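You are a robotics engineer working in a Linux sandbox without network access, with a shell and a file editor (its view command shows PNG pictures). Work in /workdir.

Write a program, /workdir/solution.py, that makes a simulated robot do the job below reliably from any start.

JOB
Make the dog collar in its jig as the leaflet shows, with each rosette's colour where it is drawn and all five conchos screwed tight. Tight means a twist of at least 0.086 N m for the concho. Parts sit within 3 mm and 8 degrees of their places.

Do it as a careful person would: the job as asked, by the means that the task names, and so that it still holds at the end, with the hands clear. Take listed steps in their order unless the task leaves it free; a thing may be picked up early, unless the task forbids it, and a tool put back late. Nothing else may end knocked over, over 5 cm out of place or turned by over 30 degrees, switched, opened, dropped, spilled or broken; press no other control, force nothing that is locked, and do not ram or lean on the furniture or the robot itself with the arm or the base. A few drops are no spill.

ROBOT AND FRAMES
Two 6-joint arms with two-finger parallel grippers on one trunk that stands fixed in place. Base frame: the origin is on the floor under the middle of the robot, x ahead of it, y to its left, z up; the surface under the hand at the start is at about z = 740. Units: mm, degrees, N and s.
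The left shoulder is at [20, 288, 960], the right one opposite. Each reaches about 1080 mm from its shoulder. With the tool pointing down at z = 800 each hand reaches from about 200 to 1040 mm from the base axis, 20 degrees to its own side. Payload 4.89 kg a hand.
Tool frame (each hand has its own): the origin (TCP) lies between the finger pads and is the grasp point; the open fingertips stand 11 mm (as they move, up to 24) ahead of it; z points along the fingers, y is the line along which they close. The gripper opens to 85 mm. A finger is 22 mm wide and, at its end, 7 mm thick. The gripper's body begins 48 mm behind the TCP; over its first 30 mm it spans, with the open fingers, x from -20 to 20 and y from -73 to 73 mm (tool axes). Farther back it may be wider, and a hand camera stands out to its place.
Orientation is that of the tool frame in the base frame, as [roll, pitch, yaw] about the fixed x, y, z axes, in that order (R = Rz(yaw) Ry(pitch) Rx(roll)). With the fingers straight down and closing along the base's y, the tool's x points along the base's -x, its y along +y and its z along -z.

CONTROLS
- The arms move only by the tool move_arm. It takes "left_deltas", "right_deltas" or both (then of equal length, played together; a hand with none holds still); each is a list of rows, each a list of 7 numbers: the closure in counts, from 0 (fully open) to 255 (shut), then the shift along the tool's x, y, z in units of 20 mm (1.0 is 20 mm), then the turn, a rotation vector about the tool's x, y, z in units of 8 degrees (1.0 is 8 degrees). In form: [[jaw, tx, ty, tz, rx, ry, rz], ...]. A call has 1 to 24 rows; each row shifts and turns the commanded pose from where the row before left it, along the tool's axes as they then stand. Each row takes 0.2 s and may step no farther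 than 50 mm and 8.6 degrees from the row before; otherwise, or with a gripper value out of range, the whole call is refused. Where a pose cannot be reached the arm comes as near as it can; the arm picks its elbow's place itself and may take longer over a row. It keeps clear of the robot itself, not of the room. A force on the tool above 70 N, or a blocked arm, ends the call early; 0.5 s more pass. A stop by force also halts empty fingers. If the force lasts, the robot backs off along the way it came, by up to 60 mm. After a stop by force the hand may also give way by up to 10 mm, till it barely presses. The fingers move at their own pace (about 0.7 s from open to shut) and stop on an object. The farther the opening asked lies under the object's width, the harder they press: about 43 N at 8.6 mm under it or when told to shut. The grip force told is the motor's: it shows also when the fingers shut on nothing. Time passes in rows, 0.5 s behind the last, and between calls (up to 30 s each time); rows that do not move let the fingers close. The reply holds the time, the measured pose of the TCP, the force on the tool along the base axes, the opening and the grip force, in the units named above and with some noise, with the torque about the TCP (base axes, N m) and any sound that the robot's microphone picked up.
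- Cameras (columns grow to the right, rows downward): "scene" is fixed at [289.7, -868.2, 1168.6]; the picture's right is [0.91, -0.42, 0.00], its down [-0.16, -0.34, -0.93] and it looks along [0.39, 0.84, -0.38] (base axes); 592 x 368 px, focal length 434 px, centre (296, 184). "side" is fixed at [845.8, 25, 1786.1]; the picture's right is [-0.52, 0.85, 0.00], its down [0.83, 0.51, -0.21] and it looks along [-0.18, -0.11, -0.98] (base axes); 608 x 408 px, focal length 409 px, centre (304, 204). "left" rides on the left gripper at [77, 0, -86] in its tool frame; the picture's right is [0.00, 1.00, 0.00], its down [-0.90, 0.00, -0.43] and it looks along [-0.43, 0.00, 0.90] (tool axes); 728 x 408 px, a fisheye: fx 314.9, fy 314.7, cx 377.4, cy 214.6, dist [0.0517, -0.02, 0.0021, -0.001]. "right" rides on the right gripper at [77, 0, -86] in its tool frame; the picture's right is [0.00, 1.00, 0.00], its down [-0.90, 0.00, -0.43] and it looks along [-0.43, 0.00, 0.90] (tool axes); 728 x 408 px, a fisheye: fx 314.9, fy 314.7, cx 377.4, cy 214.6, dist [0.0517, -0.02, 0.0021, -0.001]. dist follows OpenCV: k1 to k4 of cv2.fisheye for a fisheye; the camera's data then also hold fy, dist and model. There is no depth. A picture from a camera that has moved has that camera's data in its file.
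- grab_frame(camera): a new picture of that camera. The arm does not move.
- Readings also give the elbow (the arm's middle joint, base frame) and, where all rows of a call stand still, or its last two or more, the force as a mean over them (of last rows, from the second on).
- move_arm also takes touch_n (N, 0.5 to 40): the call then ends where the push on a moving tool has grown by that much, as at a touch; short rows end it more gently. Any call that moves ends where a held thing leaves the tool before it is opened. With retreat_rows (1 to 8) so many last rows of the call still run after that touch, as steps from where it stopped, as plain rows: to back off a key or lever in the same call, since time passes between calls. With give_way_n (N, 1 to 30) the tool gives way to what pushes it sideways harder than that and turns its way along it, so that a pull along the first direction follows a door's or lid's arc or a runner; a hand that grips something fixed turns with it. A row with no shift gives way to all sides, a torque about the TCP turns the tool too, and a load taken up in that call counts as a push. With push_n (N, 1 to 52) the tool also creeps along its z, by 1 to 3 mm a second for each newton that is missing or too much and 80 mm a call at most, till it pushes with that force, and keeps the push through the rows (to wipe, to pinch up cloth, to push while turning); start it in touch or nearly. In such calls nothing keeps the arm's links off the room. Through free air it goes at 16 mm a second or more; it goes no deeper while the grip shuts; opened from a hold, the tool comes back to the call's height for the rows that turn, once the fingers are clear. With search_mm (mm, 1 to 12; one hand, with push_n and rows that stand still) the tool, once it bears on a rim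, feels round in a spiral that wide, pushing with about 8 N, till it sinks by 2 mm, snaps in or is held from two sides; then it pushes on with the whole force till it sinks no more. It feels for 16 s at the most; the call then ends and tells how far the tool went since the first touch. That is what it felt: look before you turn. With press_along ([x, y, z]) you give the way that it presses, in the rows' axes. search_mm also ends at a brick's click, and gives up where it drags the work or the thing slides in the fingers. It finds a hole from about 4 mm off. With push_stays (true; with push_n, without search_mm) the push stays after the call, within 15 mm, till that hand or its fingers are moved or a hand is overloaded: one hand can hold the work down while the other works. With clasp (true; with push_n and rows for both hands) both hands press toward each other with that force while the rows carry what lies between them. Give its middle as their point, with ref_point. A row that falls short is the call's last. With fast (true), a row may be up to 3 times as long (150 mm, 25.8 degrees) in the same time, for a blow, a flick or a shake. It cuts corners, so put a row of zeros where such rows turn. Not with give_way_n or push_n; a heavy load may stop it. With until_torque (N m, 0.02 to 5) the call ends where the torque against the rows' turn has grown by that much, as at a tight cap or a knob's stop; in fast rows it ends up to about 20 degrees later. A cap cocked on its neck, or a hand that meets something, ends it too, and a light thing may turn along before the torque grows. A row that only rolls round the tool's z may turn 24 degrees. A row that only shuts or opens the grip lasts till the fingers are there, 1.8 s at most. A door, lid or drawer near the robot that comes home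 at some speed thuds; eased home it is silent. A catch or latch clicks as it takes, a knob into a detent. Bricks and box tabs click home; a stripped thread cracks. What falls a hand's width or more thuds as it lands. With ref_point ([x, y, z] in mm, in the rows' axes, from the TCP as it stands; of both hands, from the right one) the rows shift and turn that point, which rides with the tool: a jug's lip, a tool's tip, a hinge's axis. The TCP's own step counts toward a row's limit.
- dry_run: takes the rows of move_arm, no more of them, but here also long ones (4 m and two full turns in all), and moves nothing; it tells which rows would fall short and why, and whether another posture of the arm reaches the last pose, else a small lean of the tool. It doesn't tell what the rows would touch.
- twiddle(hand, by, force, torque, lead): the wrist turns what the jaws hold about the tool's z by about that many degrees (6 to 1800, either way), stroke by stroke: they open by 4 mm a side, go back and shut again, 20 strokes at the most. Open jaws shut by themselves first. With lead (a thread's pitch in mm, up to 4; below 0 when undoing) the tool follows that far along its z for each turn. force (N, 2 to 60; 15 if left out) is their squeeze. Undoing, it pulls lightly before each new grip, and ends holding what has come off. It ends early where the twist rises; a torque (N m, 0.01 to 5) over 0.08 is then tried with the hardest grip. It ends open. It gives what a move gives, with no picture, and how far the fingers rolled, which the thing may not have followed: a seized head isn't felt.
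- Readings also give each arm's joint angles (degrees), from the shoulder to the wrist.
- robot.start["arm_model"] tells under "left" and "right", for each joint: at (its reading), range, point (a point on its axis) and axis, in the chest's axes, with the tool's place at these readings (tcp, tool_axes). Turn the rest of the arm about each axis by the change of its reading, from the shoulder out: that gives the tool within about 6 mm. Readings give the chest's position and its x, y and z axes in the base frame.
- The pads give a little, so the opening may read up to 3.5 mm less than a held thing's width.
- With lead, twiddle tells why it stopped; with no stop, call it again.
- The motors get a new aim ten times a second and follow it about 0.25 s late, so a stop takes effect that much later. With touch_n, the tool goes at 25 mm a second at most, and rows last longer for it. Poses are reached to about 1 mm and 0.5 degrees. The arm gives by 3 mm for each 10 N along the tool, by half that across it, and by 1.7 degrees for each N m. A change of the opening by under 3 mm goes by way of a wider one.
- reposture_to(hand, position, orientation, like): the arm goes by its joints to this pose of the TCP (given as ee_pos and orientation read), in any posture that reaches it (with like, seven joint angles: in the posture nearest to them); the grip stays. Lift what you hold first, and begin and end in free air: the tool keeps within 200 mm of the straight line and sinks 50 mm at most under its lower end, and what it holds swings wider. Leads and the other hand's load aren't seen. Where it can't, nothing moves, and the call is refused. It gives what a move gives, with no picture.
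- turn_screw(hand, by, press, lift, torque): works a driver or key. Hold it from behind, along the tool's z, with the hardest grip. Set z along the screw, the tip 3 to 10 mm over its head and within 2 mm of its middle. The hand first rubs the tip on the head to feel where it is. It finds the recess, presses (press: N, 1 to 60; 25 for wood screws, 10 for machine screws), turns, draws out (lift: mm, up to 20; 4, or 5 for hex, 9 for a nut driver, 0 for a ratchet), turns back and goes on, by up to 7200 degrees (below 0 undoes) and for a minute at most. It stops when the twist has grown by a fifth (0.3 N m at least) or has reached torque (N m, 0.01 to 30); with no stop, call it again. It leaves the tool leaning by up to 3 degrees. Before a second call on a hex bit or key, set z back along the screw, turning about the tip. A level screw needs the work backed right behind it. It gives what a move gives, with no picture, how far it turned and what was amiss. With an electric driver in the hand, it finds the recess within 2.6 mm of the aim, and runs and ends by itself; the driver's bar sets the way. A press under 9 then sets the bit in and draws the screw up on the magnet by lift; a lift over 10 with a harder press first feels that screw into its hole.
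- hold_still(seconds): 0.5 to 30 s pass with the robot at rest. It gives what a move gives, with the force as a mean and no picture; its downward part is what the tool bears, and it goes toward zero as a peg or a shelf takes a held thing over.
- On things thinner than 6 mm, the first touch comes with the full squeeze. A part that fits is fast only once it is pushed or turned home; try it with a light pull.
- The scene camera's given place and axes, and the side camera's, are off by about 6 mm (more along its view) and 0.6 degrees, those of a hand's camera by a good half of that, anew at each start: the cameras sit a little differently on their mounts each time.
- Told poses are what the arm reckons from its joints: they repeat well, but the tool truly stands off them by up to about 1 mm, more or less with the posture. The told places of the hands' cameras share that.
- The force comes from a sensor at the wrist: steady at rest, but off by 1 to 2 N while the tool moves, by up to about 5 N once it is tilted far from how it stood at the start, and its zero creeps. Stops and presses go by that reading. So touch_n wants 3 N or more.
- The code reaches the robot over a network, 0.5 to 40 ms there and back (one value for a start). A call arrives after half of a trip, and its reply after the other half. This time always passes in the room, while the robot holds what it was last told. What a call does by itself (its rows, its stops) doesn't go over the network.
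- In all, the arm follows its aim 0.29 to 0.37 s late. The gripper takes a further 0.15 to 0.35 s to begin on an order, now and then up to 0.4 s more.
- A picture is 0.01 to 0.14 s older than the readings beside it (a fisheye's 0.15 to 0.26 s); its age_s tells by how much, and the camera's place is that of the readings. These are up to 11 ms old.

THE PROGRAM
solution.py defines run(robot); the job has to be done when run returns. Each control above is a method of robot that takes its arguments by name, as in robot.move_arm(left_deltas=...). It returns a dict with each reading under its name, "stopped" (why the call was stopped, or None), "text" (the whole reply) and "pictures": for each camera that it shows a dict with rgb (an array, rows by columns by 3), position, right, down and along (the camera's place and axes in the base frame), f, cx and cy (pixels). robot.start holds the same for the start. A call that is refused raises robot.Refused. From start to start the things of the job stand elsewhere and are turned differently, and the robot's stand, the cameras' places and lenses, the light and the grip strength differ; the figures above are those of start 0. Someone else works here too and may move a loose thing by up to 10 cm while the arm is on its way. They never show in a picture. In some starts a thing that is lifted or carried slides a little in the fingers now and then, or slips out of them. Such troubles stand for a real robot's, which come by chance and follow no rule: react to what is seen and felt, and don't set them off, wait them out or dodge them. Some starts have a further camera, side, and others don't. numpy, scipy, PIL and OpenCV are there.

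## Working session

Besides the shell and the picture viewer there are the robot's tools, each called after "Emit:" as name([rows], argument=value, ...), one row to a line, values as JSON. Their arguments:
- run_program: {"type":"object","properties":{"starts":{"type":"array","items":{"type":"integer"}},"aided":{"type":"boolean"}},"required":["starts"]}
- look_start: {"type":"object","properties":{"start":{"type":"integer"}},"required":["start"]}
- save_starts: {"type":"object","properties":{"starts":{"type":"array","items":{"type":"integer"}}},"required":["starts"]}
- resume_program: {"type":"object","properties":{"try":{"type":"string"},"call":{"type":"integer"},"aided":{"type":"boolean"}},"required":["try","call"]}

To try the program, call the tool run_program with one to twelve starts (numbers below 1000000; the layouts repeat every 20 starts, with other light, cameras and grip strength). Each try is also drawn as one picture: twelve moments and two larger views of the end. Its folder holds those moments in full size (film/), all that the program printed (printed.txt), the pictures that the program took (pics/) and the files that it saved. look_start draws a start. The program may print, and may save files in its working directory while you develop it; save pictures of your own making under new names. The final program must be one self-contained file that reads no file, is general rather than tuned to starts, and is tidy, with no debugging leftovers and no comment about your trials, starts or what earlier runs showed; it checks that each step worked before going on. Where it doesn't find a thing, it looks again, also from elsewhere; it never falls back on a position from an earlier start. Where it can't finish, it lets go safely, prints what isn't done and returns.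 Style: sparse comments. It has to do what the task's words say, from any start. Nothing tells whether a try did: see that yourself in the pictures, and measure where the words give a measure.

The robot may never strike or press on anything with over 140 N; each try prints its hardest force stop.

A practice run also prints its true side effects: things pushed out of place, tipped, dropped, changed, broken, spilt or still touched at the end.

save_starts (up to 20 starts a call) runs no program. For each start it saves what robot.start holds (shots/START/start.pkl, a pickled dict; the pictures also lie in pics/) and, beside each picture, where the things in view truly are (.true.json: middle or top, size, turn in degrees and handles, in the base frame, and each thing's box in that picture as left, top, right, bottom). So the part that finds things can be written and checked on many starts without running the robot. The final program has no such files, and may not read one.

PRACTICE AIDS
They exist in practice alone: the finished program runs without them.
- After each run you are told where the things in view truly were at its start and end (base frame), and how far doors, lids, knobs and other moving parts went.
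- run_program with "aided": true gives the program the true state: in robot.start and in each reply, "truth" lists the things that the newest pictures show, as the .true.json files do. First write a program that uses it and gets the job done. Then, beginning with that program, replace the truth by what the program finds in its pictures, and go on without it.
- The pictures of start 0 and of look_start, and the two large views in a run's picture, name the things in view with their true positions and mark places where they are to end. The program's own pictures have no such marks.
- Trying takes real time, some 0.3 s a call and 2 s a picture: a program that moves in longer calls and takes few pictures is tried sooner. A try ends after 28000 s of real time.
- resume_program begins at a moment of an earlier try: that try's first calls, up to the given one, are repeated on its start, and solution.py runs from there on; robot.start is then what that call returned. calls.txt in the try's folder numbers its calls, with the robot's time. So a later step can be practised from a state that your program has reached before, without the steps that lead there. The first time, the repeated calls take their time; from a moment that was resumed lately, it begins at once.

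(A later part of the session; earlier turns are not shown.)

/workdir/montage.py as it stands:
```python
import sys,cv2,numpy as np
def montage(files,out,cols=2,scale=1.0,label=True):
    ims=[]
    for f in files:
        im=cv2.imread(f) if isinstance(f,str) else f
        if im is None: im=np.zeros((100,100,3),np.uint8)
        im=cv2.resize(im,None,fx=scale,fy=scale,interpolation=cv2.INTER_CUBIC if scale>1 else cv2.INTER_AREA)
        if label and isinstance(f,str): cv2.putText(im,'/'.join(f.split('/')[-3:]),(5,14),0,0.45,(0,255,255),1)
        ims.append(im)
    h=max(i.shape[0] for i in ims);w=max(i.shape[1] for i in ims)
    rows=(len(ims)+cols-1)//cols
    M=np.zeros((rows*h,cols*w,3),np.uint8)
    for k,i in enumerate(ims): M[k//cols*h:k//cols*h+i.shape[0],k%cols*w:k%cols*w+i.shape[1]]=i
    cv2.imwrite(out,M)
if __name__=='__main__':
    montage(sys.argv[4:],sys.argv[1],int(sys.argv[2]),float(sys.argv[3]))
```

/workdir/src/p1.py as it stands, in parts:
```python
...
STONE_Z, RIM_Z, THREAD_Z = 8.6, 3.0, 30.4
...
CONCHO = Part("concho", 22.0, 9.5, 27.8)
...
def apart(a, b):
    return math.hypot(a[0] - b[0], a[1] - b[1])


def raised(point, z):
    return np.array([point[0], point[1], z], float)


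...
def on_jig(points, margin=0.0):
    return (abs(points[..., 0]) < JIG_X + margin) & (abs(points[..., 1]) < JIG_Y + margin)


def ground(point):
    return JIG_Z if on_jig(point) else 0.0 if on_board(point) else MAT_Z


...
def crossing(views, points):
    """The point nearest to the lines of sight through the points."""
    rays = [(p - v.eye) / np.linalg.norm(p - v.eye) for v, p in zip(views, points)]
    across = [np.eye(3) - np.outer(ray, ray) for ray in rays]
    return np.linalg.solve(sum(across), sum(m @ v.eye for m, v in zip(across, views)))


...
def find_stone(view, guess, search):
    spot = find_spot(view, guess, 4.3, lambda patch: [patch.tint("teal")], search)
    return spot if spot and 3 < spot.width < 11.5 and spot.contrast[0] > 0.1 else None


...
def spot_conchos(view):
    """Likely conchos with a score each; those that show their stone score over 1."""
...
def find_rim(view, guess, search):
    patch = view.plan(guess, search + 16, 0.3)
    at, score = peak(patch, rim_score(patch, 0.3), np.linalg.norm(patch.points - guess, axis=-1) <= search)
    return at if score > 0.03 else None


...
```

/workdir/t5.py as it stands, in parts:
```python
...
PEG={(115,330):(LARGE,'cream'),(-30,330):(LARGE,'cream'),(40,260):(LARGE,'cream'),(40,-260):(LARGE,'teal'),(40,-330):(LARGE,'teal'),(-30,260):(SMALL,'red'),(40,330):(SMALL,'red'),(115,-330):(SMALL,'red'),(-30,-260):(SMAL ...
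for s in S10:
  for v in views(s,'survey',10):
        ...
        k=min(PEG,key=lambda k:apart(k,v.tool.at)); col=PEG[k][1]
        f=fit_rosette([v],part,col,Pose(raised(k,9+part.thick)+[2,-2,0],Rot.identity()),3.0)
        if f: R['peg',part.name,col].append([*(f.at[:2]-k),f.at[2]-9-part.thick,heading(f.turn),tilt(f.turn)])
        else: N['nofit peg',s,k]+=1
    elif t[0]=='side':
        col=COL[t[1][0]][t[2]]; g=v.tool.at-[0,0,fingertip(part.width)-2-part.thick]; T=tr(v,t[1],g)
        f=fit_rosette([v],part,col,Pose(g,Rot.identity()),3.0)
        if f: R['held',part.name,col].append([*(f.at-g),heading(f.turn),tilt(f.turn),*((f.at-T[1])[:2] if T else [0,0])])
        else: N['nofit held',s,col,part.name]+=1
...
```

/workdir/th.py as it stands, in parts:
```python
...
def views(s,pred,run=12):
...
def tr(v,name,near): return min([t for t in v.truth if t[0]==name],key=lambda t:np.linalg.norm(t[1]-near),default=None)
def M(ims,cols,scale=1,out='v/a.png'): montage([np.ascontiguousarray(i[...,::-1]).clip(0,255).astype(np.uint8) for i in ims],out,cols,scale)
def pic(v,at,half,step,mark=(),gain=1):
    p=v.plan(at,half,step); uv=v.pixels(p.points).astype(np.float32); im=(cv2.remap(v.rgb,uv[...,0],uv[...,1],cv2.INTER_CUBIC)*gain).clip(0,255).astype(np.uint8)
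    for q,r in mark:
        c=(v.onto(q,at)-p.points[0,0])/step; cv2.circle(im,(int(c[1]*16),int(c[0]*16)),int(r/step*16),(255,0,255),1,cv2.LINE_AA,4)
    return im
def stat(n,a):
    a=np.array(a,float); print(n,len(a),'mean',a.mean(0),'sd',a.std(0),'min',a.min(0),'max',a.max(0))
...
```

```bash
cd /workdir && sed -i 's/raised(k,9+part.thick)+/raised(k,9+part.thick\/2)+/; s/f.at\[2\]-9-part.thick,/f.at[2]-9-part.thick\/2,/; s/fingertip(part.width)-2-part.thick\]/fingertip(part.width)-2-part.thick\/2]/; s/^for s in S10:/for s in []:/; s/\[:2\] if T else \[0,0\]/ if T else [0,0,0]/' t5.py && python3 t5.py | head -8; sed -i 's/Rot.identity()),3.0)/Rot.identity()),1.0)/' t5.py;  python3 t5.py | head -8
```

```text
('peg', 'large rosette', 'cream') 36 mean [-0.58  0.04  0.54 -0.01  0.54] sd [0.48 0.25 0.51 0.26 0.33] min [-1.79 -0.66  0.07 -0.42  0.04] max [0.16 0.61 2.42 0.86 1.4 ]
('held', 'large rosette', 'cream') 36 mean [-0.25  0.16  0.15 -0.58  1.06 -0.14 -0.01 -0.27] sd [1.08 0.3  0.59 2.22 0.67 0.53 0.41 0.66] min [ -2.29  -0.44  -0.82 -13.47   0.03  -0.92  -0.83  -2.68] max [1.35 0.72 3.15 0.8  3.3  1.78 0.96 0.71]
('peg', 'small rosette', 'red') 36 mean [-0.45  0.05  0.45 -0.01  0.63] sd [0.45 0.27 0.31 0.39 0.47] min [-1.56 -0.55  0.04 -0.93  0.12] max [0.3  0.71 1.41 0.82 2.11]
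('held', 'small rosette', 'red') 36 mean [-0.3   0.2   0.06 -0.29  2.04 -0.03 -0.02 -0.52] sd [1.   0.26 0.34 2.2  1.24 0.56 0.38 0.57] min [ -2.51  -0.36  -0.48 -12.16   0.25  -1.11  -0.7   -2.19] max [1.68 0.58 1.98 2.17 4.89 1.06 0.66 0.56]
('peg', 'large rosette', 'teal') 24 mean [-0.22 -0.03  0.14  0.04  0.3 ] sd [0.4  0.19 0.12 0.27 0.2 ] min [-1.23 -0.33 -0.01 -0.5   0.05] max [0.26 0.46 0.51 0.7  0.72]
('held', 'large rosette', 'teal') 24 mean [ 0.07  0.1   0.08 -0.69  0.96  0.28  0.02 -0.49] sd [0.76 0.2  0.18 2.95 0.56 0.59 0.33 0.66] min [ -1.72  -0.26  -0.19 -14.79   0.13  -0.82  -0.49  -2.5 ] max [1.38 0.53 0.57 0.51 1.94 1.64 0.5  0.67]
('peg', 'small rosette', 'teal') 24 mean [-0.31 -0.04  0.02  0.09  0.16] sd [0.36 0.25 0.03 0.28 0.1 ] min [-1.4  -0.47 -0.04 -0.75  0.03] max [0.2  0.39 0.06 0.64 0.41]
('held', 'small rosette', 'teal') 24 mean [-0.09  0.12 -0.07 -0.04  0.74  0.   -0.01 -0.48] sd [0.74 0.22 0.14 0.47 0.53 0.46 0.33 0.35] min [-1.49 -0.34 -0.37 -0.82  0.05 -0.88 -0.56 -1.35] max [1.1  0.5  0.12 0.75 2.23 0.78 0.54 0.11]
('peg', 'large rosette', 'cream') 36 mean [-1.03  0.04  1.37  0.02  0.49] sd [0.55 0.26 0.75 0.25 0.32] min [-2.22 -0.66  0.36 -0.4   0.08] max [-0.29  0.62  3.34  0.55  1.46]
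('held', 'large rosette', 'cream') 36 mean [-0.36  0.13  0.27 -0.48  1.45 -0.25 -0.04 -0.14] sd [1.05 0.33 1.35 2.26 0.88 0.83 0.44 1.17] min [ -2.31  -0.56  -2.61 -13.48   0.02  -1.66  -0.9   -2.67] max [1.58 0.77 3.85 1.25 3.34 1.74 1.02 2.48]
('peg', 'small rosette', 'red') 36 mean [-1.1   0.05  1.73 -0.02  0.48] sd [0.5  0.27 0.48 0.4  0.31] min [-2.33 -0.58  0.22 -0.88  0.05] max [-0.29  0.7   2.67  0.97  1.33]
('held', 'small rosette', 'red') 36 mean [-0.12  0.2  -0.23 -0.29  2.92  0.15 -0.01 -0.81] sd [1.06 0.26 1.13 2.23 1.27 0.76 0.38 1.07] min [ -2.28  -0.35  -3.54 -12.49   0.44  -1.04  -0.68  -4.3 ] max [2.42 0.58 2.95 1.46 5.77 2.73 0.7  0.85]
('peg', 'large rosette', 'teal') 24 mean [-0.44 -0.02  0.59  0.04  0.38] sd [0.36 0.19 0.29 0.26 0.16] min [-1.27 -0.32  0.03 -0.5   0.15] max [0.06 0.46 1.18 0.58 0.67]
('held', 'large rosette', 'teal') 24 mean [ 0.14  0.1  -0.04 -0.69  1.41  0.35  0.02 -0.61] sd [0.85 0.2  0.83 2.92 0.58 0.49 0.34 0.63] min [ -1.81  -0.25  -2.42 -14.61   0.71  -0.43  -0.52  -2.  ] max [1.78 0.54 1.15 0.7  3.16 1.43 0.53 0.12]
('peg', 'small rosette', 'teal') 24 mean [-0.34 -0.04  0.08  0.1   0.43] sd [0.33 0.25 0.15 0.28 0.21] min [-1.24 -0.46 -0.33 -0.34  0.11] max [0.15 0.42 0.28 0.9  0.9 ]
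('held', 'small rosette', 'teal') 24 mean [ 0.37  0.12 -0.74 -0.03  1.81  0.47 -0.01 -1.16] sd [0.98 0.21 0.96 0.5  0.84 0.83 0.33 1.02] min [-0.95 -0.35 -2.83 -1.33  0.63 -0.69 -0.59 -3.86] max [2.65 0.48 0.54 0.97 4.23 2.53 0.57 0.22]
```

```bash
cd /workdir && cat > t7.py <<'E'
from th import *
import time,collections
R=collections.defaultdict(list); ims=[]; N=collections.Counter()
for run,SS in((12,S),(10,S10)):
 for s in SS:
  V=views(s,'survey',run); K=[]; C=[]
  for v in V:
    for t in v.truth:
        if t[0]=='concho' and all(apart(t[1],k[1])>5 for k in K): K.append(t)
  for v in V:
    t0=time.time(); F=spot_conchos(v); R['t'].append([time.time()-t0])
    for at,sc in F: C.append((sc,at,v))
  C.sort(key=lambda c:-c[0]); U=[]
  for c in C:
    if all(apart(c[1],u[1])>15 for u in U) and not on_jig(c[1]) and not(run==12 and min(apart(c[1],p) for p in [(115,330),(-30,330),(40,260),(40,-260),(40,-330),(-30,260),(40,330),(115,-330),(-30,-260),(-30,-330)])<14): U.append(c)
  print(run,s,len(K),[(round(sc,3),'T' if any(apart(at,k[1])<12 for k in K) else tuple(at[:2].round().astype(int).tolist())) for sc,at,v in U[:9]],'missed',[k[1] for k in K if all(apart(k[1],u[1])>12 for u in U)])
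  ims+=[pic(v,at,22,.55) for sc,at,v in U[:8]]+[np.zeros((81,81,3))]*(8-len(U[:8]))
stat('t',R['t']); M(ims,16)
E
python3 t7.py
```

```text
12 1 7 [(1.932, 'T'), (1.661, (-41, -23)), (1.495, 'T'), (1.378, 'T'), (1.348, 'T'), (0.035, (-35, -2)), (0.021, (-36, -43)), (0.02, (170, -85)), (0.017, (169, 84))] missed [array([  0., 114.,  33.]), array([ 0., 58., 35.]), array([ 0.,  2., 33.])]
12 3 7 [(2.067, (70, -186)), (2.04, 'T'), (1.942, 'T'), (1.451, 'T'), (1.365, 'T'), (0.017, (169, -360)), (0.017, (169, 86)), (0.016, (168, -83)), (0.016, (137, -84))] missed [array([  0., 111.,  33.]), array([-1., 55., 33.]), array([-1., -1., 33.])]
12 4 6 [(1.936, 'T'), (1.913, 'T'), (1.902, (195, -72)), (1.826, 'T'), (1.105, 'T'), (0.019, (168, 360)), (0.016, (-62, 360)), (0.015, (169, 84))] missed [array([ -1., 114.,  33.]), array([-1., 58., 33.])]
12 6 6 [(1.971, 'T'), (1.899, (200, -3)), (1.838, 'T'), (1.371, 'T'), (1.292, 'T'), (0.03, (287, -79)), (0.026, (138, -85)), (0.021, (153, -85)), (0.021, (72, -80))] missed [array([  1., 112.,  33.]), array([ 0., 56., 33.])]
12 7 8 [(1.982, 'T'), (1.939, 'T'), (1.865, 'T'), (1.436, (-99, -347)), (1.334, 'T'), (0.019, (169, -86)), (0.018, (38, 195)), (0.018, (170, 86)), (0.017, (102, 85))] missed [array([  0., 113.,  33.]), array([ 0., 57., 33.]), array([ 0.,  1., 33.]), array([  0., -55.,  33.])]
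12 8 6 [(1.727, 'T'), (1.641, 'T'), (1.562, 'T'), (1.421, (-44, -55)), (0.127, 'T'), (0.026, (-35, -42)), (0.025, (-36, -67)), (0.021, (-63, -40)), (0.02, (75, 85))] missed [array([  1., 112.,  33.]), array([ 1., 56., 33.])]
12 11 7 [(1.62, 'T'), (1.615, 'T'), (1.556, (-112, -79)), (1.301, 'T'), (1.277, 'T'), (0.021, (-28, -175)), (0.02, (168, -86)), (0.017, (-65, -360)), (0.017, (169, 86))] missed [array([ -1., 113.,  33.]), array([-1., 57., 33.]), array([-1.,  1., 33.])]
12 12 6 [(2.014, 'T'), (1.946, 'T'), (1.875, 'T'), (1.746, (87, -237)), (1.688, 'T'), (0.024, (76, -86)), (0.019, (169, -362)), (0.019, (170, 360)), (0.019, (-63, -27))] missed [array([ -1., 110.,  33.]), array([-1., 54., 33.])]
12 13 7 [(1.779, 'T'), (1.741, 'T'), (1.695, 'T'), (1.641, 'T'), (1.389, (-102, 68)), (0.02, (285, -222)), (0.02, (75, 85)), (0.019, (76, -84)), (0.019, (100, 85))] missed [array([  1., 112.,  32.]), array([ 1., 56., 33.]), array([ 1.,  0., 34.])]
12 15 7 [(1.889, 'T'), (1.767, 'T'), (1.692, 'T'), (1.504, (-115, -78)), (1.249, 'T'), (0.02, (168, 86)), (0.018, (169, -360)), (0.018, (89, -85)), (0.017, (-64, 361))] missed [array([ -1., 112.,  33.]), array([-1., 56., 33.]), array([-1.,  0., 33.])]
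12 16 7 [(1.944, 'T'), (1.834, 'T'), (1.713, (-117, -223)), (1.629, 'T'), (1.506, 'T'), (0.02, (169, 86)), (0.017, (170, 360)), (0.016, (84, -85)), (0.015, (170, -360))] missed [array([  1., 113.,  35.]), array([ 1., 57., 33.]), array([ 1.,  1., 34.])]
12 18 7 [(1.929, 'T'), (1.71, 'T'), (1.683, 'T'), (1.598, (196, 18)), (1.203, 'T'), (0.021, (-62, -360)), (0.018, (69, -85)), (0.018, (153, 84)), (0.016, (-64, 359))] missed [array([  0., 111.,  33.]), array([ 0., 55., 33.]), array([ 0., -1., 33.])]
10 0 4 [(1.9, (1, -438)), (1.733, 'T'), (1.213, (-25, -341)), (1.174, (-19, -327)), (1.164, (-28, -271)), (1.139, (-20, -255)), (1.097, (156, -445)), (0.041, (43, -357)), (0.038, (62, -136))] missed [array([202.,  88.,  -7.]), array([210.,  -7.,  -7.]), array([ 267., -197.,   -7.])]
10 2 4 [(1.907, (216, -248)), (1.8, 'T'), (1.212, (-19, -328)), (1.187, (-25, -270)), (1.085, (48, -274)), (0.146, 'T'), (0.034, (62, 133)), (0.029, (109, -98)), (0.029, (41, -356))] missed [array([214.,   0.,  -7.]), array([ 238., -120.,   -7.])]
10 4 4 [(1.912, 'T'), (1.607, 'T'), (1.325, 'T'), (1.235, (-24, -339)), (1.23, (-24, -269)), (1.17, (-20, -255)), (1.11, (48, -274)), (0.123, 'T'), (0.029, (40, -358))] missed []
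10 5 4 [(1.255, 'T'), (1.234, (-26, -341)), (1.219, (-20, -256)), (1.151, 'T'), (1.117, (49, -274)), (1.114, (32, -245)), (1.09, (55, -252)), (1.084, (48, -345)), (0.028, (128, -99))] missed [array([-45., -22.,   5.]), array([ 214., -109.,   -7.])]
10 9 4 [(1.605, 'T'), (1.327, 'T'), (1.232, 'T'), (1.177, (-20, -256)), (1.168, (-101, -225)), (1.145, (-20, -327)), (1.09, (155, -443)), (0.031, (42, -356)), (0.029, (62, -131))] missed [array([-46.,   4.,   5.])]
10 10 4 [(1.552, (-91, -403)), (1.42, 'T'), (1.205, (-23, -269)), (1.182, (-25, -340)), (1.165, (-20, -255)), (0.109, 'T'), (0.034, (63, 135)), (0.032, (61, -142)), (0.025, (40, -357))] missed [array([206.,  55.,  -7.]), array([ 194., -412.,   -7.])]
10 14 4 [(1.637, 'T'), (1.459, 'T'), (1.232, (-25, -340)), (1.221, (-25, -270)), (1.192, (-21, -254)), (1.111, 'T'), (1.088, (154, -445)), (0.044, (62, 135)), (0.031, (-36, 110))] missed [array([-48.,  -2.,   5.])]
10 18 4 [(1.784, 'T'), (1.519, 'T'), (1.461, 'T'), (1.261, 'T'), (1.258, (-25, -270)), (1.236, (-20, -256)), (1.234, (-24, -339)), (1.129, (-20, -324)), (1.115, (-41, -331))] missed []
t 128 mean [0.24] sd [0.04] min [0.18] max [0.41]
```

View /workdir/v/a.png

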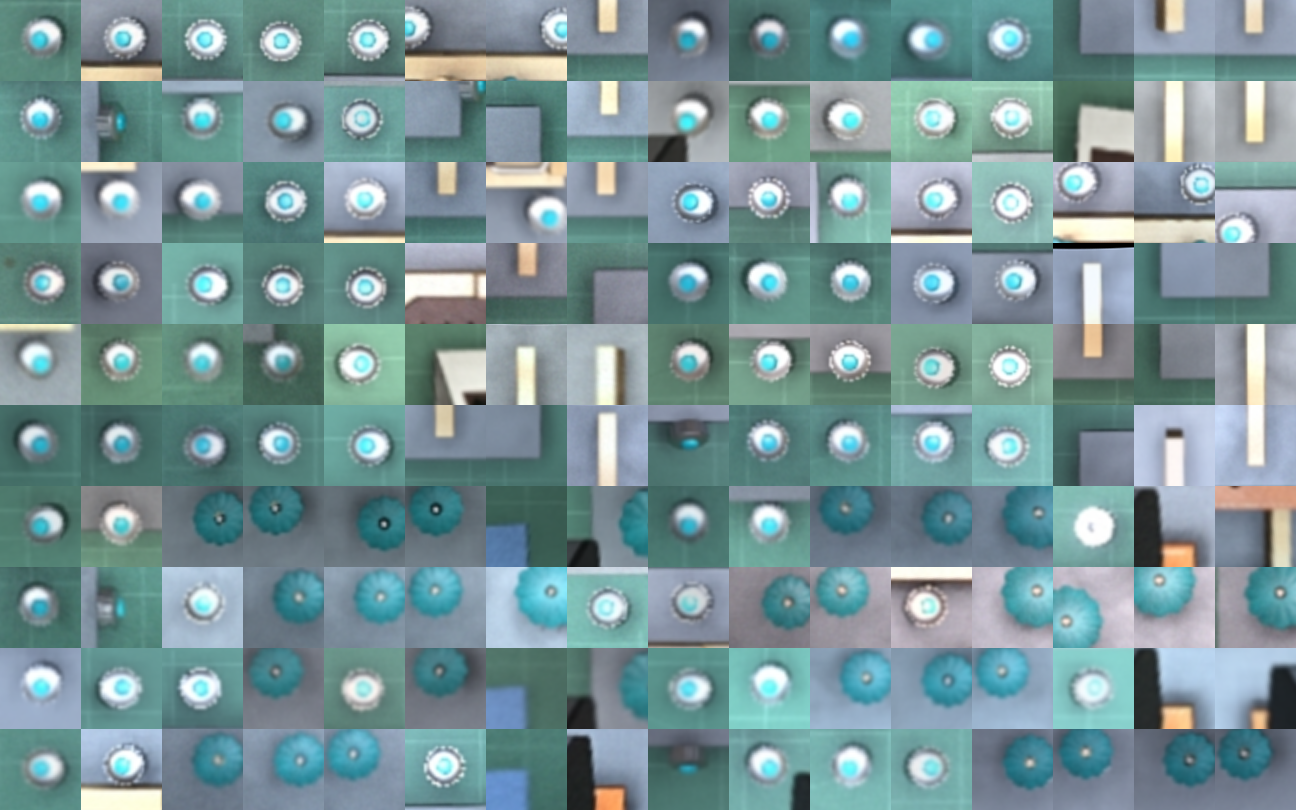

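```bash
cd /workdir && cat > t8.py <<'E'
from th import *
import time,collections
R=collections.defaultdict(list); ims=[]; N=collections.Counter()
for s in S:
  V=views(s,'concho'); G=collections.defaultdict(list)
  for v in V: G[tuple(v.tag[1].round())].append(v)
  for k,W in G.items():
    P=np.array(k)+W[0].b; tl=W[0].tag[2]; T=tr(W[-1],'concho',P)
    P=T[1] if T else P
    g=raised(P,ground(P)+STONE_Z)+[2,-2,0]
    sp=[find_stone(v,g,9) for v in W]; rim=find_rim(W[-1],raised(g,ground(P)+RIM_Z),8)
    ok=[(v,x.at) for v,x in zip(W,sp) if x]
    c=crossing(*zip(*ok)) if len(ok)>1 else None
    if tl or len(ok)<len(W) or rim is None: print(s,P,tl,[x and (round(x.width,1),round(x.slim,2),round(x.lie)) for x in sp],None if c is None else c-P,None if rim is None else rim-P)
    if tl: ims+=[pic(v,g,22,.3,[(x.at,5)] if x else []) for v,x in zip(W,sp)]; continue
    if sp[0] and sp[-1]:
        c=crossing([W[0],W[-1]],[sp[0].at,sp[-1].at]); R['two'].append([*(c-P)[:2],c[2]-ground(P),sp[-1].width,sp[-1].slim,sp[0].slim,*(c-sp[-1].at)[:2]])
        if rim is not None: R['rim'].append((rim-c)[:2])
  for v in views(s,lambda t:t[0] in('side','set','placed') and t[1]=='concho'):
    t=v.tag
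    if t[0]=='side':
        g=v.tool.at-[0,0,24+1.5-STONE_Z]; x=find_stone(v,g,8); T=tr(v,'concho',g)
        if x: R['held'].append([*(x.at-g)[:2],x.width,x.slim,*((x.at-T[1])[:2] if T else [0,0])])
        else: N['held',s]+=1
    else:
        g=np.array([0,56*t[2],(THREAD_Z if t[0]=='set' else CONCHO.seat)+STONE_Z]); x=find_stone(v,g,8)
        if x: R[t[0]].append([*(x.at-g)[:2],x.width,x.slim])
        else: N[t[0],s]+=1
for k,a in R.items(): stat(k,a)
print(N); M(ims,8)
E
python3 t8.py
```

```text
4 [148. 377.  -1.] 54 [(7.0, 0.48, 75), (8.9, 0.86, 79), (6.2, 0.43, 92), (7.1, 0.6, 89)] [0.26 4.24 1.88] None
6 [-89. 132.  -7.] 0 [(8.5, 0.99, -162), (9.2, 0.97, 111), (9.2, 0.94, 86), None] [ 0.24 -0.41  3.76] [-0.1 -0.2 -2. ]
8 [ 34. 387.  -7.] 0 [(8.5, 0.97, -179), None, (8.5, 0.93, 104), (9.0, 0.97, 109)] [-0.24  0.21  3.55] [-0.1 -0.2 -2. ]
8 [-107.   37.   -7.] 0 [(8.4, 0.93, -170), (8.4, 0.94, 81), (8.8, 0.97, 96), None] [ 0.58 -0.52  3.77] [ 0.8 -0.5 -2. ]
8 [  85. -249.    5.] 0 [(8.8, 0.97, -167), (9.0, 0.96, 97), None, (7.3, 0.78, 111)] [ 0.82 -0.19  3.17] [ 0.5 -0.2 -2. ]
11 [ -77. -418.   -7.] 0 [(8.3, 0.95, -177), (8.7, 0.94, 61), None, (7.2, 0.73, 77)] [-0.37 -0.49  3.39] [-0.1  0.1 -2. ]
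15 [-102.  336.   -7.] 0 [(8.9, 0.98, -164), None, (9.0, 0.97, 118), (9.5, 0.96, 92)] [0.44 1.12 3.82] [ 0.8  1.3 -2. ]
16 [-101.  -55.   -7.] 0 [(8.2, 0.95, 155), (8.5, 0.95, 90), None, (8.1, 0.95, 116)] [ 0.49 -0.19  3.69] [ 0.5 -0.2 -2. ]
18 [-75. 427.  -7.] 0 [(7.8, 0.9, 171), None, (8.6, 0.92, 109), (8.7, 0.98, 116)] [-0.28 -0.08  4.53] [ 0.5 -0.2 -2. ]
18 [ 187. -269.   -1.] 50 [(5.7, 0.41, -179), (7.3, 0.52, -169), (7.0, 0.56, 177)] [3.95 0.37 3.01] [-5.5  0.7 -8. ]
two 44 mean [ 0.28 -0.06  8.51  8.32  0.92  0.96 -0.    0.01] sd [0.52 0.44 0.72 0.75 0.09 0.02 0.01 0.2 ] min [-0.68 -0.93  6.68  5.81  0.58  0.9  -0.04 -0.55] max [1.51 1.12 9.77 9.48 0.99 0.99 0.03 0.65]
rim 44 mean [0.05 0.14] sd [0.4  0.44] min [-1.01 -1.37] max [0.9  1.26]
held 45 mean [-0.08  0.06  8.17  0.93 -0.04 -0.02] sd [1.21 0.26 0.61 0.07 0.68 0.36] min [-3.24 -0.58  5.61  0.64 -1.91 -0.84] max [2.18 1.1  8.93 0.99 1.48 0.8 ]
set 45 mean [-0.37  0.06  8.17  0.93] sd [1.15 1.32 0.5  0.07] min [-1.92 -3.92  5.96  0.54] max [4.37 2.41 8.76 0.99]
placed 40 mean [0.46 0.37 8.04 0.88] sd [0.83 1.04 1.01 0.14] min [-1.33 -2.07  5.42  0.49] max [2.09 2.37 9.16 0.99]
Counter({('placed', 18): 3, ('placed', 8): 2})
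```

View /workdir/v/a.png

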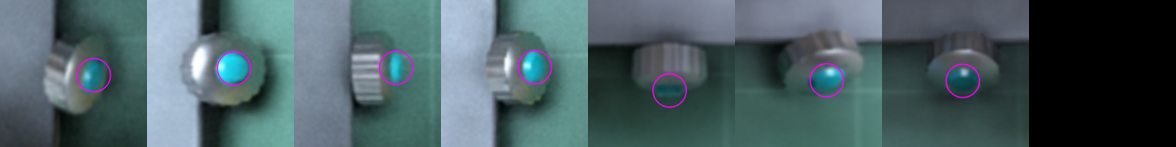

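```bash
cd /workdir && ls runs/010_start0 runs/012_start1 | head -30; f=$(ls runs/010_start0/*.py 2>/dev/null | head -1); [ -n "$f" ] && sed -n '/^def run/,$p' $f; cat runs/010_start0/printed.txt | cut -c1-260 | head -30; grep -h "torque\|turned" runs/012_start4/printed.txt | cut -c1-250
```

```text
runs/010_start0:
calls.txt
film
film.png
log.pkl
pics
printed.txt
solution.py

runs/012_start1:
calls.txt
film
film.png
log.pkl
pics
printed.txt
solution.py
def run(robot):
    A={s:Arm(robot,s) for s in('left','right')}
    a=A['left']
    C=np.array(truth(a,'face strap')[0][0]); K=truth(a,'concho')
    park={'left':[450,560,1050],'right':[450,-500,1050]}
    log=[]
    def shot(a,tag):
        v=a.look(); log.append((a.side,tag,v.pic,a.fix,a.p,a.R.as_quat(),a.opening)); return v
    A['right'].go(park['right'],down())
    for s,a in A.items():
        sg=1 if s=='left' else -1
        H=calib(a,C); E=H[2]-C-[0,0,0.9]; log.append((s,'cal',H,a.fix))
        a.go(C+[-10,0,50],down()); shot(a,'jig')
        a.go(C+[-10,-150,50],down()); shot(a,'tip')
        a.go(C+[-120,sg*250,200],down(0,-10)); shot(a,'survey')
        a.go(C+[40,sg*250,200],down(0,-10)); shot(a,'survey')
        if s=='left': a.go(C+[0,0,200],down(0,40)); shot(a,'leaflet')
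        mine=[k for k in K if (k[0][1]-C[1])*sg>0 or k[2]==180 and s=='left']
        for P,yaw,tilt in mine:
            P=E+P
            y=0 if P[0]<C[0]+60 else -90*sg
            R=down(y)
            a.go(P+[0,0,130],R); a.go(P+[0,0,55],R); shot(a,('concho',P,tilt))
            y=-90*sg if y==0 else -70*sg
            R=down(y)
            a.go(P+[0,0,55]+R.apply([-60,0,0]),R); shot(a,('concho',P,tilt))
            a.go(a.cp+[0,0,80])
            if tilt==180 and s=='left':
                def tcp(c,R,x,d): return c-R.apply([x,0,24-d])
                a.go(P+[0,0,70],down(0),jaw=counts(32)); a.go(P+[0,0,21.5],step=15); a.go(jaw=255); a.show('grip')
                a.go(P+[0,0,80]); shot(a,'held180')
                S=C+E+[10,190,0]; S[2]=752+E[2]
                a.go(S+[0,0,70],down(-90)); a.go(S+[0,0,30],step=15); a.go(S+[0,0,24],step=1,touch_n=3); a.show('put')
                a.go(jaw=counts(30)); a.go(S+[0,0,60]); shot(a,'put'); print(truth(a,'concho',S))
                c=S+[0,0,6.5]; R=down(-90,35)
                a.go(tcp(c,R,0,0)+[0,0,15],R); a.go(tcp(c,R,0,0)+[0,0,4]); a.go(tcp(c,R,0,0)-[0,0,3],step=1,touch_n=3); a.show('reach'); a.go(a.cp+[0,0,0.5])
                a.go(jaw=255); a.show('grip'); shot(a,'lean')
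                rel=a.R.inv().apply(c-a.p); print('rel',rel)
                c2=S+[0,0,10.2]
                a.path([(c2+[0,0,10]-down(-90,l).apply(rel),down(-90,l)) for l in np.linspace(35,-55,13)]); a.show('turned')
                a.go(a.cp-[0,0,7]); a.go(a.cp-[0,0,6],step=0.5,touch_n=3); a.show('stood'); print('c',a.p+a.R.apply(rel)-S); shot(a,'stood'); print(truth(a,'concho',S))
                a.go(jaw=counts(28)); a.go(a.cp+[0,0,20],step=10); a.go(S+[0,0,60],down(-90,0)); shot(a,'stand'); print(truth(a,'concho',S))
                a.go(S+[0,-60,60]); shot(a,'stand')
                a.go(S+[0,0,60],down(0)); shot(a,'stand')
                a.go(S+[0,0,60],down(-90))
                R=down(-90,0); a.go(tcp(c2,R,0,5),R,step=10); a.go(jaw=255); a.show('grip')
                rel=a.R.inv().apply(c2-a.p)
                a.path([(c2+[0,0,10]-down(-90,l).apply(rel),down(-90,l)) for l in np.linspace(0,-50,8)]); a.show('turned')
                a.go(a.cp-[0,0,5]); a.go(a.cp-[0,0,9],step=1,touch_n=3); a.show('down'); print('c',a.p+a.R.apply(rel)-S)
                a.go(jaw=counts(30)); a.go(a.cp+[0,0,20],step=10); a.go(S+[0,0,60],down(-90,0)); shot(a,'done'); print(truth(a,'concho',S))
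                a.go(a.cp+[0,0,80],jaw=0)
        a.go(park[s],down())
    pickle.dump((C,K,log),open('log.pkl','wb'))
calib left 26 [ 3.74  0.5  -0.61 -0.03  0.25  0.03] 0.23971791477408133 [0.28 1.32 0.59]
grip left [844.9 -51.  766.5] [ 179.6    0.1 -180. ] open 20.4 grip 42.9 F [ 0.1 -0.5  0.1] T [0.05 0.   0.  ] t 60.2 []
put left [730.3 146.2 778.7] [-179.8    0.2   90.2] open 20.4 grip 43.1 F [ 0.6 -0.3  1.1] T [0.03 0.06 0.02] t 68.8 ["stopped in row 7 (left hand): the force on the tool changed by as much as was asked; the commanded pose now lies on the row's line, as far al
([730.0, 145.0, 757.0], -113.0, 180)
reach left [729.8 160.4 777.8] [180.   34.7  89.8] open 30.3 grip 0.1 F [0.7 1.6 0.9] T [-0.17  0.07 -0.05] t 76.6 ["stopped in row 7 (left hand): the force on the tool changed by as much as was asked; the commanded pose now lies on the row's line, as far alon
grip left [729.8 160.5 778.3] [180.   34.7  89.7] open 20.4 grip 42.2 F [0.8 1.4 2.4] T [-0.17  0.13 -0.09] t 79.0 []
rel [-0.2   0.55 24.61]
turned left [729.4 125.8 786.2] [179.7 -54.7  89.8] open 20.4 grip 42.3 F [-0.5 -2.  -0.8] T [ 0.32 -0.07 -0.03] t 83.4 []
stood left [730.  126.7 777.5] [179.6 -55.   90.3] open 20.4 grip 43.4 F [-0.2 -2.2  0.3] T [ 0.36 -0.1  -0.05] t 86.4 ["stopped in row 8 (left hand): the force on the tool changed by as much as was asked; the commanded pose now lies on the row's line, as far 
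c [ 0.34  0.42 11.54]
([730.0, 148.0, 762.0], -179.0, 90)
([730.0, 147.0, 762.0], 176.0, 88)
grip left [730.  146.6 780.6] [-179.9    0.    90. ] open 20.4 grip 42.9 F [ 0.1 -0.1  0.6] T [ 0.03 -0.01 -0.01] t 105.5 []
turned left [729.7 131.8 784.6] [179.8 -49.8  90. ] open 20.4 grip 43.3 F [-0.1 -1.9 -1.1] T [ 0.31 -0.05  0.  ] t 107.9 []
down left [729.9 132.3 776.1] [179.9 -49.8  89.9] open 20.4 grip 43.2 F [-0.6 -2.1 -0.1] T [ 0.35 -0.09 -0.08] t 110.7 ["stopped in row 7 (left hand): the force on the tool changed by as much as was asked; the commanded pose now lies on the row's line, as far 
c [-0.01  0.09 12.12]
([730.0, 141.0, 757.0], 113.0, 0)
calib right 26 [-3.05 -2.73 -3.61 -0.03  0.29 -0.11] 0.18125288839150072 [-0.14  0.74  0.33]
  turned 910 -22.600000000000005 ['stopped in row 9 (left hand): the torque grew by the amount asked; the commanded pose is now the measured one'] [160.0, -180.0]
  torque -0.02 [np.float64(0.07), np.float64(0.05), np.float64(-0.03), np.float64(0.12), np.float64(0.15), np.float64(0.18), np.float64(0.2)] 25.4
  turned 910 -56.599999999999994 ['stopped in row 9 (left hand): the torque grew by the amount asked; the commanded pose is now the measured one'] [130.0, -210.0]
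  torque 0.0 [np.float64(-0.03), np.float64(0.08), np.float64(0.1), np.float64(0.14), np.float64(0.16), np.float64(0.16)] 26.1
  turned 910 -27.19685843605896 ['stopped in row 9 (right hand): the torque grew by the amount asked; the commanded pose is now the measured one'] [120.0, -220.0]
  torque -0.01 [np.float64(0.05), np.float64(0.09), np.float64(0.05), np.float64(0.11), np.float64(0.15), np.float64(0.14), np.float64(0.1), np.float64(0.08), np.float64(0.03), np.float64(-0.04), np.float64(0.1), np.float64(0.19)] 25.5
```

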